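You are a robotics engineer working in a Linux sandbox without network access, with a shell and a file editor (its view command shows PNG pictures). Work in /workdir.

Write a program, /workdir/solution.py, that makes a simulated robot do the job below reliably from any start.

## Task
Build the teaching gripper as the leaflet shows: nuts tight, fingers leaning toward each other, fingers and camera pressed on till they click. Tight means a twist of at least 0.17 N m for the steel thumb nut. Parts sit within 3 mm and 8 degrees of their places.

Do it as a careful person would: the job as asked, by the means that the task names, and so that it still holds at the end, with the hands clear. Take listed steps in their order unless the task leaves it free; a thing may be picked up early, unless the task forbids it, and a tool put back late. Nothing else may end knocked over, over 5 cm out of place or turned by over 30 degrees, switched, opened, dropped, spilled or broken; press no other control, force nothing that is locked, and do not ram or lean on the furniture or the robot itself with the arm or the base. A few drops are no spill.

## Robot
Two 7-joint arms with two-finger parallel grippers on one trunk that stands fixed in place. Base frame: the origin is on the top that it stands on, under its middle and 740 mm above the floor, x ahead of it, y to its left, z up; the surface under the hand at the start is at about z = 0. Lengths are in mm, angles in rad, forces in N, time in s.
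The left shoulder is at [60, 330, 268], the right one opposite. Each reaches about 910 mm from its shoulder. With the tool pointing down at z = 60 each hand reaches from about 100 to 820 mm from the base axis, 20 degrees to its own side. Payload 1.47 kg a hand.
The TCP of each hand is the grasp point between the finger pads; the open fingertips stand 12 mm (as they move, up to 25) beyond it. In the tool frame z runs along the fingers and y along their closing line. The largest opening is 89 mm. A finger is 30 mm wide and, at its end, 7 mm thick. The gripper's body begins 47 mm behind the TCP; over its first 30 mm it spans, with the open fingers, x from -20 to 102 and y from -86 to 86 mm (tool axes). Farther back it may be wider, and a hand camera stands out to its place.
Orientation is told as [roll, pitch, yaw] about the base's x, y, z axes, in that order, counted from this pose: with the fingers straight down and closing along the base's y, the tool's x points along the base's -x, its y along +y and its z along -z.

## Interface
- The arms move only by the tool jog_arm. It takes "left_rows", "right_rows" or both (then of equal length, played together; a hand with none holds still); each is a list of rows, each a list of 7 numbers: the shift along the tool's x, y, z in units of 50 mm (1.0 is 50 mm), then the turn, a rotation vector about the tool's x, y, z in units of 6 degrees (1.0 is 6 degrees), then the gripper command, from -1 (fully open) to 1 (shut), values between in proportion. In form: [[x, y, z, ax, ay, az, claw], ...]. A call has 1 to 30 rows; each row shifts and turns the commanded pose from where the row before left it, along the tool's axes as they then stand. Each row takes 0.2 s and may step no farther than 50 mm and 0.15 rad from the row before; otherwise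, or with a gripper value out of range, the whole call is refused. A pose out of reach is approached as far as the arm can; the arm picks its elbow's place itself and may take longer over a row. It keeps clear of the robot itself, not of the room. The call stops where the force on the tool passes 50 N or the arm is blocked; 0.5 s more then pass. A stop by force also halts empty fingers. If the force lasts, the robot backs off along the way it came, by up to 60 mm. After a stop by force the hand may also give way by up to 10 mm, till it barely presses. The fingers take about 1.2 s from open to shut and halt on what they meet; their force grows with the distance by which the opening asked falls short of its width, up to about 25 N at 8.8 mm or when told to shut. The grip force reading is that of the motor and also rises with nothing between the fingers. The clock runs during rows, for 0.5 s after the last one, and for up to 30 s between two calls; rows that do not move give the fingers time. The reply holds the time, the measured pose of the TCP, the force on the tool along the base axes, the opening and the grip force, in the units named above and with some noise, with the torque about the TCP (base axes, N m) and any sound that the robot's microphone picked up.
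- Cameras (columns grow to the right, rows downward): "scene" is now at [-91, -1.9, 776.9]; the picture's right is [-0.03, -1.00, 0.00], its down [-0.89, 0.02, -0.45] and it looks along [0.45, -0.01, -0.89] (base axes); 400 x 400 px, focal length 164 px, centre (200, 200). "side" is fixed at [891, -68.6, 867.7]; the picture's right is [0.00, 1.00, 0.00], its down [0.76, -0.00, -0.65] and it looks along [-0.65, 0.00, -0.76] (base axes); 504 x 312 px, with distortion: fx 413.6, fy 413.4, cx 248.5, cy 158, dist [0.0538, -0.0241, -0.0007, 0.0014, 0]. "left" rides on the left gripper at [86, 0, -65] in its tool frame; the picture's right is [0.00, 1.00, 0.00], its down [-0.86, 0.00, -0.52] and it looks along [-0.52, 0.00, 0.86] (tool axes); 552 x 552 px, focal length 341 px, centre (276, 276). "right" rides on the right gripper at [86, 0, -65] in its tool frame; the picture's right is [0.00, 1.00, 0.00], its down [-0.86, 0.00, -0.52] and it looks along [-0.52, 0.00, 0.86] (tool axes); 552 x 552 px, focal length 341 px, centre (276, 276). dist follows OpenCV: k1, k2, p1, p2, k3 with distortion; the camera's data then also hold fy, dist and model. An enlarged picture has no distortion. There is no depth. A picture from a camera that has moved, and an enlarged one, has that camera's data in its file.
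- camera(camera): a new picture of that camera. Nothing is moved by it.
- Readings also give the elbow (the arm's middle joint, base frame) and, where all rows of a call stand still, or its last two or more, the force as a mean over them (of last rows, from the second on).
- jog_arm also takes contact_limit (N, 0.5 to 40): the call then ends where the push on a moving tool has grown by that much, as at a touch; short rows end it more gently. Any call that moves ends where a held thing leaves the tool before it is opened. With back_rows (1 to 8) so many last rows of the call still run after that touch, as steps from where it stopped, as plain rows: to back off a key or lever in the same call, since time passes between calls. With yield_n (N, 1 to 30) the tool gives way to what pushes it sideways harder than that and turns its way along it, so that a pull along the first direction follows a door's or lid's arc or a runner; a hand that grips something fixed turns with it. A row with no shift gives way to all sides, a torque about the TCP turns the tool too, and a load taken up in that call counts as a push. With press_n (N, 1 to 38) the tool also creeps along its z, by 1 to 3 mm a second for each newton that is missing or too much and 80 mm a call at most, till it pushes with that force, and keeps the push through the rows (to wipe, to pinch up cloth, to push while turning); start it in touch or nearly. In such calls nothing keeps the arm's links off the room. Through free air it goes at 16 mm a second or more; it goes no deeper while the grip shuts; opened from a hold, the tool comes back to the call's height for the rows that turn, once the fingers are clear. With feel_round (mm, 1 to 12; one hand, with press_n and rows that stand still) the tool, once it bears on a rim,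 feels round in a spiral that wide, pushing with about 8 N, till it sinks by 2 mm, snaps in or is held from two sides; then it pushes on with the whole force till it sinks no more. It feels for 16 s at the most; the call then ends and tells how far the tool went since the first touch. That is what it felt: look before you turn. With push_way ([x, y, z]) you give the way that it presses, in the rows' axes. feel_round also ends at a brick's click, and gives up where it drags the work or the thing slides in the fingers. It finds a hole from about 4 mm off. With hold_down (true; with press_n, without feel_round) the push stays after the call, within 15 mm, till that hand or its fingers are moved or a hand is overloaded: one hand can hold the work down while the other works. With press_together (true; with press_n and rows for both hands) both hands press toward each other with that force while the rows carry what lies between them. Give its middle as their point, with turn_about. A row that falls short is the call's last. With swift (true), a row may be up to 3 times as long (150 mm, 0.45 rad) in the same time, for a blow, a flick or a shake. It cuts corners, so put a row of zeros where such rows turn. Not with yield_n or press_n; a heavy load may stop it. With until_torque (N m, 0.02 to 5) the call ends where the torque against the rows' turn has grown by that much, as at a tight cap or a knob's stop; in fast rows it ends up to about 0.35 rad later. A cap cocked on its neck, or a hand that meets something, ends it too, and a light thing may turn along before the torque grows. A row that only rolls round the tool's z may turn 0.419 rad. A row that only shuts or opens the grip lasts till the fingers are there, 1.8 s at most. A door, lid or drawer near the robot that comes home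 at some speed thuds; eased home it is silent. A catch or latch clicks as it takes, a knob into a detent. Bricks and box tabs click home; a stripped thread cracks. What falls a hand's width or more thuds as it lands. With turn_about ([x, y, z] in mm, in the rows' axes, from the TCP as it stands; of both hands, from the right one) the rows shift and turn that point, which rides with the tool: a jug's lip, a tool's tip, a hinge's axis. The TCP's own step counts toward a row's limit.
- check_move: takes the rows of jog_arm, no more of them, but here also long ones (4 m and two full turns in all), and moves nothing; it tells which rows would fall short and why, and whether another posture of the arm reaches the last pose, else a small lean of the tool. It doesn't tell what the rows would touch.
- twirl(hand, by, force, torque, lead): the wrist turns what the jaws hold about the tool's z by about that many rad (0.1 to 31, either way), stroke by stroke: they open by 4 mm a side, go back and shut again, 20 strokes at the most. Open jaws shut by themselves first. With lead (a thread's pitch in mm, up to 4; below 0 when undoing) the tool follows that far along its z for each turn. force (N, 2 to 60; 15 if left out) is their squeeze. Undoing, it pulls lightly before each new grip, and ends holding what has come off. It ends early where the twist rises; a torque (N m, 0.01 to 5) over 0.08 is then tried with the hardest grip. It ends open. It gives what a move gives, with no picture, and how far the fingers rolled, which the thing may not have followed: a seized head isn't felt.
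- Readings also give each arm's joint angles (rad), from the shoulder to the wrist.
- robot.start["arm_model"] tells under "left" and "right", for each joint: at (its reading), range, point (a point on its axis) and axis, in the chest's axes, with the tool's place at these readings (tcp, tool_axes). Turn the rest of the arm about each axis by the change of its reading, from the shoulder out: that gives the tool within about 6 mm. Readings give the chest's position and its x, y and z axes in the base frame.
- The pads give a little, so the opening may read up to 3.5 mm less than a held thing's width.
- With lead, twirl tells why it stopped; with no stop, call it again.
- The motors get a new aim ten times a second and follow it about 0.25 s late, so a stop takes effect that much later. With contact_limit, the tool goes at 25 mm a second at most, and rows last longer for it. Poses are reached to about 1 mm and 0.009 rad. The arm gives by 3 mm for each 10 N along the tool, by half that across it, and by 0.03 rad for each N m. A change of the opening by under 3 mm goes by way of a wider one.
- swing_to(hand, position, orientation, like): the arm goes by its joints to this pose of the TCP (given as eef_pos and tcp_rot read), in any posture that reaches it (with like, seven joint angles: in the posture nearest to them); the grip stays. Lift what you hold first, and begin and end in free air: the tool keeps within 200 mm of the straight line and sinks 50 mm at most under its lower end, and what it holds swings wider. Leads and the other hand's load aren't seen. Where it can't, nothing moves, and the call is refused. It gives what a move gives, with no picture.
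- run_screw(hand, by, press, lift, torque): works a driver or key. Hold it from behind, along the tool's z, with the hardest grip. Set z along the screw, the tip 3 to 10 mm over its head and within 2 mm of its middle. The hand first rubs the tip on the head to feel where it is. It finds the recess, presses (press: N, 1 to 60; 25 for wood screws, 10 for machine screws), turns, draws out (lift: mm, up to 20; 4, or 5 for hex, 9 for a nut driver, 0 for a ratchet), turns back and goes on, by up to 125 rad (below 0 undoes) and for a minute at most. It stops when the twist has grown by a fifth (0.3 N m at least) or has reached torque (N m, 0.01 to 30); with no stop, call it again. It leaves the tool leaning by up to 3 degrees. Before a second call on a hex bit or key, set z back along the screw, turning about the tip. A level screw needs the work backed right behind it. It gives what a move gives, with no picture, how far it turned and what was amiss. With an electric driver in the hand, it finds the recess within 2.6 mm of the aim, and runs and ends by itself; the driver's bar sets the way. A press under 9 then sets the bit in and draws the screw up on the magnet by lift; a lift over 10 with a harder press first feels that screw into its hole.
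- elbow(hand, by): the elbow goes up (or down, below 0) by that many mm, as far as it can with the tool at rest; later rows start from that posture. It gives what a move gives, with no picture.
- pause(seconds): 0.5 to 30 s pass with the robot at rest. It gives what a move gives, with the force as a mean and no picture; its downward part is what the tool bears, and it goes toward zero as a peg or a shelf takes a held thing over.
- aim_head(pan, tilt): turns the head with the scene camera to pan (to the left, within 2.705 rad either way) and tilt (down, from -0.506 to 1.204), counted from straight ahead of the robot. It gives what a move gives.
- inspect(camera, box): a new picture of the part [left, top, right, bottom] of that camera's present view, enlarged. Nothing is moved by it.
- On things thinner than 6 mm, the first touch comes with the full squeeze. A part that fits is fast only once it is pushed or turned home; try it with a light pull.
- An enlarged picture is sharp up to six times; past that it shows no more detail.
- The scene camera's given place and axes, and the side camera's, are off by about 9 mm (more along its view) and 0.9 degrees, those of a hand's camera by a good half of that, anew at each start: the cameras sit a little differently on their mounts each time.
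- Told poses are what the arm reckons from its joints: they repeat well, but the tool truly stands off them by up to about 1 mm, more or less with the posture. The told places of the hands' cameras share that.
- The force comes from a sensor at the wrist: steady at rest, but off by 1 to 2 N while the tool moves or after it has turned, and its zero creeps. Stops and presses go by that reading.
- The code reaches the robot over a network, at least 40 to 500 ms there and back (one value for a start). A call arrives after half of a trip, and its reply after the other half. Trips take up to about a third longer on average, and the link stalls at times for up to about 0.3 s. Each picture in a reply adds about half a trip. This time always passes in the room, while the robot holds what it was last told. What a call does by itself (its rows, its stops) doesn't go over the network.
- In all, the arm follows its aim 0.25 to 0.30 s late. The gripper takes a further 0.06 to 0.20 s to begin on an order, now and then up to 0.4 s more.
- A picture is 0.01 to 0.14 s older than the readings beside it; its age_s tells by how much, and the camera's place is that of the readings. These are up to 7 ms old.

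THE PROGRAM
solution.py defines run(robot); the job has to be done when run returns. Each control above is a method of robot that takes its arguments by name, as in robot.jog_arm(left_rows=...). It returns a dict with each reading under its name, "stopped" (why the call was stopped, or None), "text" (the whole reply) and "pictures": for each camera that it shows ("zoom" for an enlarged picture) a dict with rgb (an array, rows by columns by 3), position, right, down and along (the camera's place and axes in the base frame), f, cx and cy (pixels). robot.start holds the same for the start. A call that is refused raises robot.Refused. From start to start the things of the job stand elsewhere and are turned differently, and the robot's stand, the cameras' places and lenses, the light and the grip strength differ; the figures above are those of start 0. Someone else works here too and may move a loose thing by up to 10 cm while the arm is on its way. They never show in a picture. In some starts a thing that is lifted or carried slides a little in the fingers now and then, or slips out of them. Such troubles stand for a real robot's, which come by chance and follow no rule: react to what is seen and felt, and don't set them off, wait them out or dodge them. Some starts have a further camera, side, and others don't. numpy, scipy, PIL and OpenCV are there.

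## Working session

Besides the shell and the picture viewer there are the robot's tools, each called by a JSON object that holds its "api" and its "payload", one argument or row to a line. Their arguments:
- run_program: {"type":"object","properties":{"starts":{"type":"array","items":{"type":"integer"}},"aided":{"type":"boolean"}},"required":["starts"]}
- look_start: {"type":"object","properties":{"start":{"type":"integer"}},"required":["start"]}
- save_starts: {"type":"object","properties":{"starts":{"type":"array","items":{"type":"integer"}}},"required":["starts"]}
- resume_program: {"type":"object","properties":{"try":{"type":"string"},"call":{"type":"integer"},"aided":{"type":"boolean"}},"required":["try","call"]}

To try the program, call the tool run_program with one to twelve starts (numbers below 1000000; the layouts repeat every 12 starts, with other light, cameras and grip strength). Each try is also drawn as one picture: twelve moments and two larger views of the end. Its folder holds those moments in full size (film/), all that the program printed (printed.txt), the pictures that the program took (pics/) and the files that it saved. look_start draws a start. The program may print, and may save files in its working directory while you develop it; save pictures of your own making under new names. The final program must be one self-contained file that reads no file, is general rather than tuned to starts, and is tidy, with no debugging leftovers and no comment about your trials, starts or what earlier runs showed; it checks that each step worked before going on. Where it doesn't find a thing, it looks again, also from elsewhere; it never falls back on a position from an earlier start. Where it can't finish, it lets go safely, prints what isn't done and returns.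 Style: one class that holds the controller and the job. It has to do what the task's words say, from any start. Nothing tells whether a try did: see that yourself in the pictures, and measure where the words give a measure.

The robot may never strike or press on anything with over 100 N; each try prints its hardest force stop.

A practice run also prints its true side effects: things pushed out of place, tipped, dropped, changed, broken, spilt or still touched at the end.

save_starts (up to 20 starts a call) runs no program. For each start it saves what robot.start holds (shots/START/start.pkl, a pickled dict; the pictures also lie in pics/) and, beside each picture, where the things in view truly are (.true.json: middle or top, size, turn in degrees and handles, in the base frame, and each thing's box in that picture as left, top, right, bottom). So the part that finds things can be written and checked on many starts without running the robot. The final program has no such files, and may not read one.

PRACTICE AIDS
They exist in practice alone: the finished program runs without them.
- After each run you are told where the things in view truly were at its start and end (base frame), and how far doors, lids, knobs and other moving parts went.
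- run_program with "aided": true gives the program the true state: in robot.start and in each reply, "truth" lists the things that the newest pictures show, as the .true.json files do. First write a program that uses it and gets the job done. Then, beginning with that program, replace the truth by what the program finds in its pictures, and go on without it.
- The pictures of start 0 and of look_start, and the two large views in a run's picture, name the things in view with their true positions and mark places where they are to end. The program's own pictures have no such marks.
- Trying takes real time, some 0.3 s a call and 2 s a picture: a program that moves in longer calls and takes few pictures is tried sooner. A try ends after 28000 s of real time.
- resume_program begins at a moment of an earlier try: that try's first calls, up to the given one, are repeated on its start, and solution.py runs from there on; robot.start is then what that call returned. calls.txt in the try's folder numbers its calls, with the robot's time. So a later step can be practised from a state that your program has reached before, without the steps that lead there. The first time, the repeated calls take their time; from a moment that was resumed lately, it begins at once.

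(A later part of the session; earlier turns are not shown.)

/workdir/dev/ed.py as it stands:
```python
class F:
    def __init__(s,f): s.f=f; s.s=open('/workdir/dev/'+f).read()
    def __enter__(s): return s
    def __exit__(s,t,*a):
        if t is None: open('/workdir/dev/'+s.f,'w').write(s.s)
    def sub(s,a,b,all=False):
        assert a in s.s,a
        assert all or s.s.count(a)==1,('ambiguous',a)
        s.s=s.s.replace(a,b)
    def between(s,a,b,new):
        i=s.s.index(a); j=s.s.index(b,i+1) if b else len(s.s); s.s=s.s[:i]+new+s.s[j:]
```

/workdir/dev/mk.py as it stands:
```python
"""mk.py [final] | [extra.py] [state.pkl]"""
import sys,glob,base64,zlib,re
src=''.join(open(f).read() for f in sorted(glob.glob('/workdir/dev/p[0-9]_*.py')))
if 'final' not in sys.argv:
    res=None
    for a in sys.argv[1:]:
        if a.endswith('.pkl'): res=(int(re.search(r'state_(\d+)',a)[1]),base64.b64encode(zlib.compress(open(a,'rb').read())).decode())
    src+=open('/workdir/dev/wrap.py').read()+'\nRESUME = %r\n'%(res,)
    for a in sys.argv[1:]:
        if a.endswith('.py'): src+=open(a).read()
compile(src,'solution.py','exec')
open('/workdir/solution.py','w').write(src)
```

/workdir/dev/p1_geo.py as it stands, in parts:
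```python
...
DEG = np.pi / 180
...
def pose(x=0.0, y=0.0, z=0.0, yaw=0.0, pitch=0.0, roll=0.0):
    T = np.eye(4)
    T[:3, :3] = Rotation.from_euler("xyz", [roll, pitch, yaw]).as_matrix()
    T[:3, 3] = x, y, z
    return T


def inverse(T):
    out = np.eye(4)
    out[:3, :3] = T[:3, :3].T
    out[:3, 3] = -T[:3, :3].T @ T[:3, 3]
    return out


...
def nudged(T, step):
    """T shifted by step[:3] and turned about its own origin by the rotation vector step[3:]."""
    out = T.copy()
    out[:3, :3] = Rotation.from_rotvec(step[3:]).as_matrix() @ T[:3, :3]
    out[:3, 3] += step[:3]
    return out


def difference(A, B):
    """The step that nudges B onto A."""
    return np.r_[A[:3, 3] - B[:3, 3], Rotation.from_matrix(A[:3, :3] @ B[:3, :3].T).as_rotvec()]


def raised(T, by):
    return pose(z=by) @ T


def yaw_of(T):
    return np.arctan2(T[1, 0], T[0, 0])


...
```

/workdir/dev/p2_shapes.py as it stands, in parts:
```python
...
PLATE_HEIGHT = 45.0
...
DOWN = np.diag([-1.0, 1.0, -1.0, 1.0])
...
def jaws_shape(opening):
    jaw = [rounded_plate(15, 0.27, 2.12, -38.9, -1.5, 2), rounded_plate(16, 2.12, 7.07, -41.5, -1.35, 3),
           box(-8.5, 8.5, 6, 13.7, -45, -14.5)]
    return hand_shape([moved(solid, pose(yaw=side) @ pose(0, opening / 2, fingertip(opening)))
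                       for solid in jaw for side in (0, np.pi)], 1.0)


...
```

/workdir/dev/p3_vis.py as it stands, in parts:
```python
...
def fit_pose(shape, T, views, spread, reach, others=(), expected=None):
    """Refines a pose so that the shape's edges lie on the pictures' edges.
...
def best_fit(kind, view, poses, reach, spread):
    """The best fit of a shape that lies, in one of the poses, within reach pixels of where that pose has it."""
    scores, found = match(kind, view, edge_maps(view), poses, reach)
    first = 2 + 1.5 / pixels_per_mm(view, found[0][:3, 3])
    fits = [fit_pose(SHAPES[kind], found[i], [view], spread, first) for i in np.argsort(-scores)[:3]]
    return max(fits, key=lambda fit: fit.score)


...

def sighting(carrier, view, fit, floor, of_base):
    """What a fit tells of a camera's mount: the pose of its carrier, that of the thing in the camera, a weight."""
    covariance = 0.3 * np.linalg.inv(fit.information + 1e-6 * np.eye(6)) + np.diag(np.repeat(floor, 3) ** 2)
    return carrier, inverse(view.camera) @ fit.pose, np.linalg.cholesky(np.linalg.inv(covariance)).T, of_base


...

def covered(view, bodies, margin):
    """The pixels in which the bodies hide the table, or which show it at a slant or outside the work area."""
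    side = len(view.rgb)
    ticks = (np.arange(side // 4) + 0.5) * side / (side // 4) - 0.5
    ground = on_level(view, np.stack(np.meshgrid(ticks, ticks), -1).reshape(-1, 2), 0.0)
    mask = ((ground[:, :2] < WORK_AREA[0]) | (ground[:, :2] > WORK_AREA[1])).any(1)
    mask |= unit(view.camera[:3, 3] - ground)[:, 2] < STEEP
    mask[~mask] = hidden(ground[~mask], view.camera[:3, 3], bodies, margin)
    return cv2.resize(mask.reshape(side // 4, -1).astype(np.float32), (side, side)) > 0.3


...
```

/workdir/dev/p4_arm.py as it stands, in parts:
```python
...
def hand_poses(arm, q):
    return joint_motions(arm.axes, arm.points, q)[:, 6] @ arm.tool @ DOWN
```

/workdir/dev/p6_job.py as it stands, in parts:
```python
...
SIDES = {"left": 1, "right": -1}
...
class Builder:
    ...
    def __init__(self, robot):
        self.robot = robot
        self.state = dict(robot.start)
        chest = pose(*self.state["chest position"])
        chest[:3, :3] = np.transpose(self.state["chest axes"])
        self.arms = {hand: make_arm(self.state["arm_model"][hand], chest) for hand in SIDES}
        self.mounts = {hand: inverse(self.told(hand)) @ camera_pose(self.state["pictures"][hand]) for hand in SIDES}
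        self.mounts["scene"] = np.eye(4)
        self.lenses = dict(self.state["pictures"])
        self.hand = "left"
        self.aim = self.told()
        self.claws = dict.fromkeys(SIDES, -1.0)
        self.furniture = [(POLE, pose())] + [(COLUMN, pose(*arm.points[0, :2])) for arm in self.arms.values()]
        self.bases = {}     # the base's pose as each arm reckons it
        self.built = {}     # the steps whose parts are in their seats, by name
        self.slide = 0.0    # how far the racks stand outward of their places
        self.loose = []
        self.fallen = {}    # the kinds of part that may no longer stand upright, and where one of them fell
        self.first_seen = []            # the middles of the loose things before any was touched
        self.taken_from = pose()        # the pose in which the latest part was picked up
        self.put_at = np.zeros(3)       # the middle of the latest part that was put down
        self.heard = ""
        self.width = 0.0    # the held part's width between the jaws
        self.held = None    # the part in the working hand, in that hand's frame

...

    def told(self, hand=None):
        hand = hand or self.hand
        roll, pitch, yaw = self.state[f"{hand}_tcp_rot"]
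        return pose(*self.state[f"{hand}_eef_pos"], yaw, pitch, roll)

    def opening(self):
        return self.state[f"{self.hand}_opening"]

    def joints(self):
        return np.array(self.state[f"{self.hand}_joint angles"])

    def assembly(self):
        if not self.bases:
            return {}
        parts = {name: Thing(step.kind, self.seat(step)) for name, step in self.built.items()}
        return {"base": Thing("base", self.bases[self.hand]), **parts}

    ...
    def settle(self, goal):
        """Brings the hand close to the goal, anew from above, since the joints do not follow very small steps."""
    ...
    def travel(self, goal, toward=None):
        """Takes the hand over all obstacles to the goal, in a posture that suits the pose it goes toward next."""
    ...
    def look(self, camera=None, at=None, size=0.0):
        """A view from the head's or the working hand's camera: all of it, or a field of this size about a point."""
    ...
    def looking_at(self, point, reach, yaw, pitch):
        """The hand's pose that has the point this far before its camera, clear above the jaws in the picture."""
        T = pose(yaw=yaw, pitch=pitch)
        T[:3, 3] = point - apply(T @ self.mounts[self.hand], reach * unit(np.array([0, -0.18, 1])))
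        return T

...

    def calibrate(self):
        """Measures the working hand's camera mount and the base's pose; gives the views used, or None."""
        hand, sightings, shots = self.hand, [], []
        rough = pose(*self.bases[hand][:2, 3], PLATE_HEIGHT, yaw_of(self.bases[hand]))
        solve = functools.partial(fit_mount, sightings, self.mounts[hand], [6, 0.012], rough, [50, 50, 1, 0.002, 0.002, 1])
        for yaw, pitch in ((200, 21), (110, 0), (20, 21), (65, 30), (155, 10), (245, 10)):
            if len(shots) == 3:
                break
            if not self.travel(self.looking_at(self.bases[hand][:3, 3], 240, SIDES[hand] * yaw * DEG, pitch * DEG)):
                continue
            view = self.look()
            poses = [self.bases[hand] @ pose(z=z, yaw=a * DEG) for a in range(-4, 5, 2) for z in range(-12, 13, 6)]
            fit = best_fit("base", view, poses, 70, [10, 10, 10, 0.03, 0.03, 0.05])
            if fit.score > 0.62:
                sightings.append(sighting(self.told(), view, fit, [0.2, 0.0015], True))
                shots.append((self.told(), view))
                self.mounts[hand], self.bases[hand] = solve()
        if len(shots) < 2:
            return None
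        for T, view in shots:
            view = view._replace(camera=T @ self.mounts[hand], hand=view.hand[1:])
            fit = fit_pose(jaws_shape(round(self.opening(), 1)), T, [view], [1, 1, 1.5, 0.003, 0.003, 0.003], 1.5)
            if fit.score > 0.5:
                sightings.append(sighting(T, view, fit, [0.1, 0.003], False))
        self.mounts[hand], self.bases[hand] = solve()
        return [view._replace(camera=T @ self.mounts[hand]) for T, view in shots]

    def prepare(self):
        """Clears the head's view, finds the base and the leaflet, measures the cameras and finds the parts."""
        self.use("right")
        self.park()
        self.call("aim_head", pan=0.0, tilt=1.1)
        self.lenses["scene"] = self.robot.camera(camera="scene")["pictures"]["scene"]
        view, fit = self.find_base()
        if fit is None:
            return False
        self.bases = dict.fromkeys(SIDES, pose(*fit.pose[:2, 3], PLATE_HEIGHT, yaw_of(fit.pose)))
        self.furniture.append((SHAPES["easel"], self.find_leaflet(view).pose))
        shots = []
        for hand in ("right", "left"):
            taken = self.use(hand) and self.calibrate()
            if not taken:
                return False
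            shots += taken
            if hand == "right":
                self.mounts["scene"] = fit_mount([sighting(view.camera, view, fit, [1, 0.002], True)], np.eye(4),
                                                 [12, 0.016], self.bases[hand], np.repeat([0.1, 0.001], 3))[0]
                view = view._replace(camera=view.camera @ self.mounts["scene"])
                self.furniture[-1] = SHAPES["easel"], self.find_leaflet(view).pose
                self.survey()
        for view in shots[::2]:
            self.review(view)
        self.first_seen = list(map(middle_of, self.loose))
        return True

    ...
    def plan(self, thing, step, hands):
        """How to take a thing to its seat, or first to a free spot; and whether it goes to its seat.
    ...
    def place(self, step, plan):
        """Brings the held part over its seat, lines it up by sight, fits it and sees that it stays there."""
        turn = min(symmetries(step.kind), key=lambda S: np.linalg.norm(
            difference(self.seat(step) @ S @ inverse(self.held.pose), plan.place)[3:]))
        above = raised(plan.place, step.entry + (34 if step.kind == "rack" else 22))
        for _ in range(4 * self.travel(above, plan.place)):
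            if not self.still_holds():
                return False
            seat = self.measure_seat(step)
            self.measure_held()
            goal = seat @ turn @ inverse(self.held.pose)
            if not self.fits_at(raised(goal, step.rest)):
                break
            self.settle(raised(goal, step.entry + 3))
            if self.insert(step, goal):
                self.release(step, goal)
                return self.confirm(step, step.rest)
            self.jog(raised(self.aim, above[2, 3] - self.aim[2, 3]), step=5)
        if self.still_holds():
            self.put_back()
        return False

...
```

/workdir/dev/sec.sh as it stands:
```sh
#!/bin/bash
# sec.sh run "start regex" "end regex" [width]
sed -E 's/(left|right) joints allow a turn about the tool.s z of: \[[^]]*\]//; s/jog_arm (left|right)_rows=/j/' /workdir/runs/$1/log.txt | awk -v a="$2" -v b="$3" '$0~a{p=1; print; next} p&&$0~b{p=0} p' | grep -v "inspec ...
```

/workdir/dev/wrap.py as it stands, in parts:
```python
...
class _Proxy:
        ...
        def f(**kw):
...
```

```bash
cd /workdir/dev; cat > t.py <<'EOF'
from ed import F
with F('p3_vis.py') as f:
    f.between('def sighting(','def covered(','''def sighting(carrier, slopes, view, fit, floor):
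    """What a fit tells of a camera's mount: how its carrier stands, the pose of the thing in the camera, a weight.

    slopes is how the carrier moves with each joint; it is None where the thing seen is the carrier itself.
    """
    covariance = 0.3 * np.linalg.inv(fit.information + 1e-6 * np.eye(6)) + np.diag(np.repeat(floor, 3) ** 2)
    return carrier, slopes, inverse(view.camera) @ fit.pose, np.linalg.cholesky(np.linalg.inv(covariance)).T


def fit_mount(sightings, mount, mount_spread, base, base_spread):
    """The camera's mount, the base's pose and the joints' offsets that agree best with the sightings."""
    def misfit(x):
        errors = [x / spread]
        for carrier, slopes, seen, weight in sightings:
            at, thing = (carrier, carrier) if slopes is None else (nudged(carrier, slopes @ x[12:]), nudged(base, x[6:12]))
            errors.append(weight @ difference(at @ nudged(mount, x[:6]) @ seen, thing))
        return np.concatenate(errors)

    spread = np.r_[np.repeat(mount_spread, 3), base_spread, np.full(7, 0.005)]
    x = least_squares(misfit, np.zeros(19), x_scale=np.minimum(spread, 1), loss="soft_l1", f_scale=2).x
    return nudged(mount, x[:6]), nudged(base, x[6:12]), x[12:]


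''')
with F('p4_arm.py') as f:
    f.sub('''[:, 6] @ arm.tool @ DOWN
''','''[:, 6] @ arm.tool @ DOWN


def joint_slopes(arm, q):
    """The step that the hand takes for each rad of each joint, as six rows by seven columns."""
    still, *turned = hand_poses(arm, q + 1e-4 * np.eye(8, 7, -1))
    return np.transpose([difference(T, still) for T in turned]) / 1e-4
''')
with F('p6_job.py') as f:
    f.sub('''        self.mounts = {hand:''','''        self.offsets = dict.fromkeys(SIDES, np.zeros(7))    # how far the joints stand off their readings
        self.mounts = {hand:''')
    f.between('    def told(','    def assembly(','''    def told(self, hand=None):
        """The hand's pose as the arm tells it, set right by the joints' offsets."""
        hand = hand or self.hand
        roll, pitch, yaw = self.state[f"{hand}_tcp_rot"]
        error = joint_slopes(self.arms[hand], self.joints(hand)) @ self.offsets[hand]
        return nudged(pose(*self.state[f"{hand}_eef_pos"], yaw, pitch, roll), error)

    def opening(self):
        return self.state[f"{self.hand}_opening"]

    def joints(self, hand=None):
        return np.array(self.state[f"{hand or self.hand}_joint angles"])

''')
    f.between('    def calibrate(','    def prepare(','''    def calibrate(self):
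        """Measures the working hand's camera mount, its joints' offsets and the base's pose; gives the views used."""
        hand, sightings, shots = self.hand, [], []
        rough = pose(*self.bases[hand][:2, 3], PLATE_HEIGHT, yaw_of(self.bases[hand]))
        solve = functools.partial(fit_mount, sightings, self.mounts[hand], [6, 0.012], rough, [50, 50, 0.4, 6e-4, 6e-4, 1])
        for yaw, pitch in ((200, 21), (245, 10), (155, -15), (110, 0), (110, 35), (65, -15), (20, 21)):
            if not self.travel(self.looking_at(self.bases[hand][:3, 3], 240, SIDES[hand] * yaw * DEG, pitch * DEG)):
                continue
            view, slopes = self.look(), joint_slopes(self.arms[hand], self.joints())
            poses = [self.bases[hand] @ pose(z=z, yaw=a * DEG) for a in range(-4, 5, 2) for z in range(-12, 13, 6)]
            fit = best_fit("base", view, poses, 70, [10, 10, 10, 0.03, 0.03, 0.05])
            if fit.score > 0.62:
                sightings.append(sighting(self.told(), slopes, view, fit, [0.2, 0.0015]))
                shots.append((self.told(), slopes, view))
                self.mounts[hand], self.bases[hand], _ = solve()
        if len(shots) < 3:
            return []
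        for T, _, view in shots:
            view = view._replace(camera=T @ self.mounts[hand], hand=view.hand[1:])
            fit = fit_pose(jaws_shape(round(self.opening(), 1)), T, [view], [1, 1, 1.5, 0.003, 0.003, 0.003], 1.5)
            if fit.score > 0.5:
                sightings.append(sighting(T, None, view, fit, [0.15, 0.004]))
        self.mounts[hand], self.bases[hand], self.offsets[hand] = solve()
        return [view._replace(camera=nudged(T, slopes @ self.offsets[hand]) @ self.mounts[hand]) for T, slopes, view in shots]

''')
    f.sub('''                self.mounts["scene"] = fit_mount([sighting(view.camera, view, fit, [1, 0.002], True)], np.eye(4),
                                                 [12, 0.016], self.bases[hand], np.repeat([0.1, 0.001], 3))[0]
''','''                seen = [sighting(view.camera, np.zeros((6, 7)), view, fit, [1, 0.002])]
                self.mounts["scene"] = fit_mount(seen, pose(), [12, 0.016], self.bases[hand], np.repeat([0.1, 0.001], 3))[0]
''')
    f.sub('''        for _ in range(4 * self.travel(above, plan.place)):
''','''        for aside in (0, -0.8, 0.8, 0) if self.travel(above, plan.place) else ():
''')
    f.sub('''            self.settle(raised(goal, step.entry + 3))''','''            self.settle(raised(goal @ pose(aside), step.entry + 3))''')
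EOF
python t.py; ./sec.sh 017_start41 ">do_step rack 1" ">do_step" 250 | grep -v "^#[0-9]* j\|elbow\|truth\|face\|LOOSE" | awk '/SHORT/{n++; if(n>3&&n<25)next}1' | sed -n '6,45p'; echo; grep -A12 ">pick (tip" ../runs/017_start41/log.txt | grep -B4 -A3 "<travel False" | sed 's/^ *//' | cut -c1-260;  for r in 44 51; do grep -B9 "<pick False" ../runs/017_start$r/log.txt | sed 's/^ *//' | cut -c1-200 | grep -v truth; done
```

```text
>plan (rack, [246.6 251.9 -0.0 -0.0 0.0 -33.4]) rack 1 (left)
<plan (Plan(2.8 left g[5.5 -0.0 37.7 0.0 -15.0 180.0] w16 pick[251.2 248.9 37.6 0.0 -15.0 146.6] place[335.0 -49.7 81.9 -0.0 -14.9 179.9]), True) 
>pick (rack, [246.6 251.9 -0.0 -0.0 0.0 -33.4]) Plan(2.8 left g[5.5 -0.0 37.7 0.0 -15.0 180.0] w16 pick[251.2 248.9 37.6 0.0 -15.0 146.6] place[335.0 -49.7 81.9 -0.0 -14.9 179.9]) view
FIT12 pick rack Fit([247.0 252.3 0.3 0.0 0.1 -33.4] sc 0.76 seen 1.00 n 670) moved [0.4  0.43 0.36] [0.06 0.06 0.03]
FIT13 pick rack Fit([247.2 252.2 0.5 -0.0 0.1 -33.3] sc 0.67 seen 1.00 n 1392) moved [0.54 0.28 0.5 ] [0.02 0.04 0.1 ]
>let_go
>search rack
>look_about rack (265.40, 240.60, 25)
<review None cpu 5
<look_about True cpu 8
<search True cpu 8
<still_holds False cpu 8
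<pick False cpu 9
<fetch None cpu 13
<bring False cpu 13
>bring rack 1 0
>fetch rack 1 0
>plan (rack, [235.6 247.6 32.2 180.0 -45.1 139.5]) rack 1 {left,right}
<plan (Plan(5.2 left g[13.0 -0.0 4.0 180.0 -45.0 -0.0] w16 pick[226.5 255.4 38.6 -0.0 -0.1 139.5] place[330.6 353.0 56.0 -0.0 -45.0 135.0]), False) cpu 7
>examine (rack, [235.1 247.5 32.2 180.0 -45.1 139.5])
FIT14 any_way_up rack Fit([235.0 248.0 32.4 -179.8 -43.9 139.3] sc 0.68 seen 1.00 n 2094) moved [-0.14  0.52  0.25] [-0.87 -0.83 -0.  ]
cpu 7
<examine (rack, [235.0 248.0 32.4 -179.8 -43.9 139.3]) cpu 9
>plan (rack, [235.0 248.0 32.4 -179.8 -43.9 139.3]) rack 1 (left)
<plan (Plan(5.4 left g[13.0 -0.0 4.0 180.0 -45.0 -0.0] w16 pick[225.8 255.9 38.6 0.1 1.1 139.5] place[330.6 353.0 56.0 -0.0 -45.0 135.0]), False) cpu 4
>pick (rack, [235.0 248.0 32.4 -179.8 -43.9 139.3]) Plan(5.4 left g[13.0 -0.0 4.0 180.0 -45.0 -0.0] w16 pick[225.8 255.9 38.6 0.1 1.1 139.5] place[330.6 353.0 56.0 -0.0 -45.0 135.0]) view
#122 SHORT of {'left_rows': 29} left hand would fall short: row 29 (row 29: the arm would meet the robot's body; short by 10.0 mm and 0.0 rad; another posture of the arm reaches the last pose)
#124 SHORT of {'left_rows': 29} left hand would fall short: row 29 (row 29: the arm would meet the robot's body; short by 11.0 mm and 0.0 rad; another posture of the arm reaches the last pose)
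#128 swing_to like=[-1.34, -1.03, 1.38, 2.95, -1.85, -1.08, 1.3] t367 [224.8, 256.6, 339.8] [  0.    1.1 139.5] F[0.5, -0.3, -0.3] M[0.02, 0.08, -0.01] op 25.8 gf 0.0 
POSTURE [-0.82 -0.52  0.92  2.79 -2.52 -0.78  2.  ] [-0.32 -1.46  0.98  3.12  0.99  1.46 -1.  ]
FIT15 pick rack Fit([234.9 247.9 32.2 -179.8 -43.9 139.4] sc 0.78 seen 1.00 n 640) moved [-0.09 -0.11 -0.27] [0.01 0.03 0.07]
FIT16 pick rack Fit([234.9 247.9 32.3 -179.8 -43.9 139.4] sc 0.75 seen 1.00 n 1340) moved [-0.08 -0.16 -0.15] [-0.01  0.03  0.07]
<pick True 
>set_down [333.4 350.2 43.0 -45.0 -90.0 0.0]
POSTURE [-2.23 -0.87  2.25  1.93 -3.02 -1.23  2.3 ] [ 0.08  0.12  0.16  2.39 -0.41  1.37 -0.3 ]
>measure_held
FIT17 held_fit rack Fit([-3.3 0.0 -13.3 19.8 -89.6 160.0] sc 0.76 seen 0.88 n 469) moved [-0.29  0.03 -0.44] [-0.14 -0.01 -0.2 ]
>let_go
<fetch None cpu 23
<bring False cpu 23

--
>pick (tip, [164.1 24.3 -0.8 0.0 0.0 23.5]) Plan(1.5 left g[0.0 0.0 29.4 0.0 0.0 0.0] w17 pick[164.1 24.4 28.6 0.0 0.0 23.5] place[329.5 36.8 149.7 -0.0 0.1 179.9]) view
#631 jog_arm left_rows=3 t2162 [165.0, 24.0, 117.8] [   0.1    0.4 -156.1] F[0.1, 0.08, -0.05] M[-0.03, 0.0, -0.01] op 27.4 gf 0.0 
>travel [164.1 24.4 83.6 0.0 0.0 23.5] [164.1 24.4 28.6 0.0 0.0 23.5]
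<travel False 
<pick False 
<fetch None cpu 5
<bring False cpu 5
FIT7 pick pinion Fit([294.9 74.6 -0.1 -0.0 -0.0 1.0] sc 0.82 seen 1.00 n 477) moved [-0.11 -0.08 -0.05] [-0.02 -0.01  0.07]
FIT8 pick pinion Fit([294.9 74.6 -0.0 -0.0 0.0 1.0] sc 0.73 seen 0.98 n 1020) moved [-0.09 -0.01  0.01] [-0.01 -0.    0.06]
#74 jog_arm left_rows=2 t234 [298.2, 90.2, 67.4] [   0.2  -14.8 -101.9] F[-3.4, 1.9, -3.9] M[-0.45, -0.56, 0.05] op 48.8 gf 0.2 
#75 jog_arm left_rows=9 contact_limit=8 t236 [295.8, 80.8, 28.8] [   0.2  -14.8 -101.8] F[-0.4, 0.0, -0.1] M[0.0, -0.07, 0.02] op 48.8 gf 0.1 
#76 jog_arm left_rows=3 t239 [296.3, 80.7, 28.8] [  -0.1  -14.9 -101.4] F[-0.11, -0.14, -0.16] M[0.01, -0.03, 0.01] op 0.0 gf 22.8 
>let_go
#77 jog_arm left_rows=3 t240 [296.3, 80.7, 28.8] [  -0.1  -14.9 -101.4] F[-0.11, -0.14, -0.11] M[0.04, -0.03, 0.01] op 47.4 gf 0.1 
#78 jog_arm left_rows=6 t242 [300.3, 99.7, 101.3] [  -0.1  -14.8 -101.4] F[-0.1, -0.2, -0.3] M[0.01, -0.01, -0.01] op 47.4 gf 0.0 
<pick False 
FIT41 pick spacer Fit([307.4 -167.5 -1.1 -0.0 0.1 6.0] sc 0.94 seen 1.00 n 95) moved [-0.55  0.11 -0.75] [-0.01  0.04 -0.13]
FIT42 pick spacer Fit([307.7 -167.4 -0.7 -0.0 0.1 9.2] sc 0.92 seen 1.00 n 192) moved [-0.31  0.21 -0.36] [-0.01  0.03  3.03]
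#255 jog_arm right_rows=2 t706 [307.8, -168.2, 66.7] [   0.     0.1 -158.7] F[0.1, -0.1, 0.1] M[0.02, 0.01, 0.0] op 25.9 gf 0.0 
#256 jog_arm right_rows=10 contact_limit=8 t709 [308.4, -167.8, 27.7] [  -0.1    0.2 -158.7] F[0.1, 0.1, 0.0] M[-0.01, 0.02, 0.0] op 25.9 gf 0.2 
#257 jog_arm right_rows=3 t711 [308.2, -167.9, 27.5] [  -0.1    0.2 -158.7] F[-0.09, 0.08, 0.17] M[-0.04, -0.04, 0.0] op 0.0 gf 21.4 
>let_go
#258 jog_arm right_rows=3 t713 [308.2, -167.9, 27.5] [  -0.1    0.2 -158.7] F[-0.15, 0.08, 0.24] M[0.0, 0.02, 0.0] op 24.1 gf 0.0 
#259 jog_arm right_rows=7 t715 [308.3, -168.3, 102.4] [  -0.1    0.2 -158.7] F[0.1, -0.1, 0.1] M[0.03, 0.01, 0.0] op 24.1 gf 0.1 
<pick False 
```

```bash
cd /workdir/dev; python mk.py; df -h /workdir | tail -1; du -sh ../runs
```

```text
/dev/vda        252G  6.1G   76G   8% /
4.6G	../runs
```

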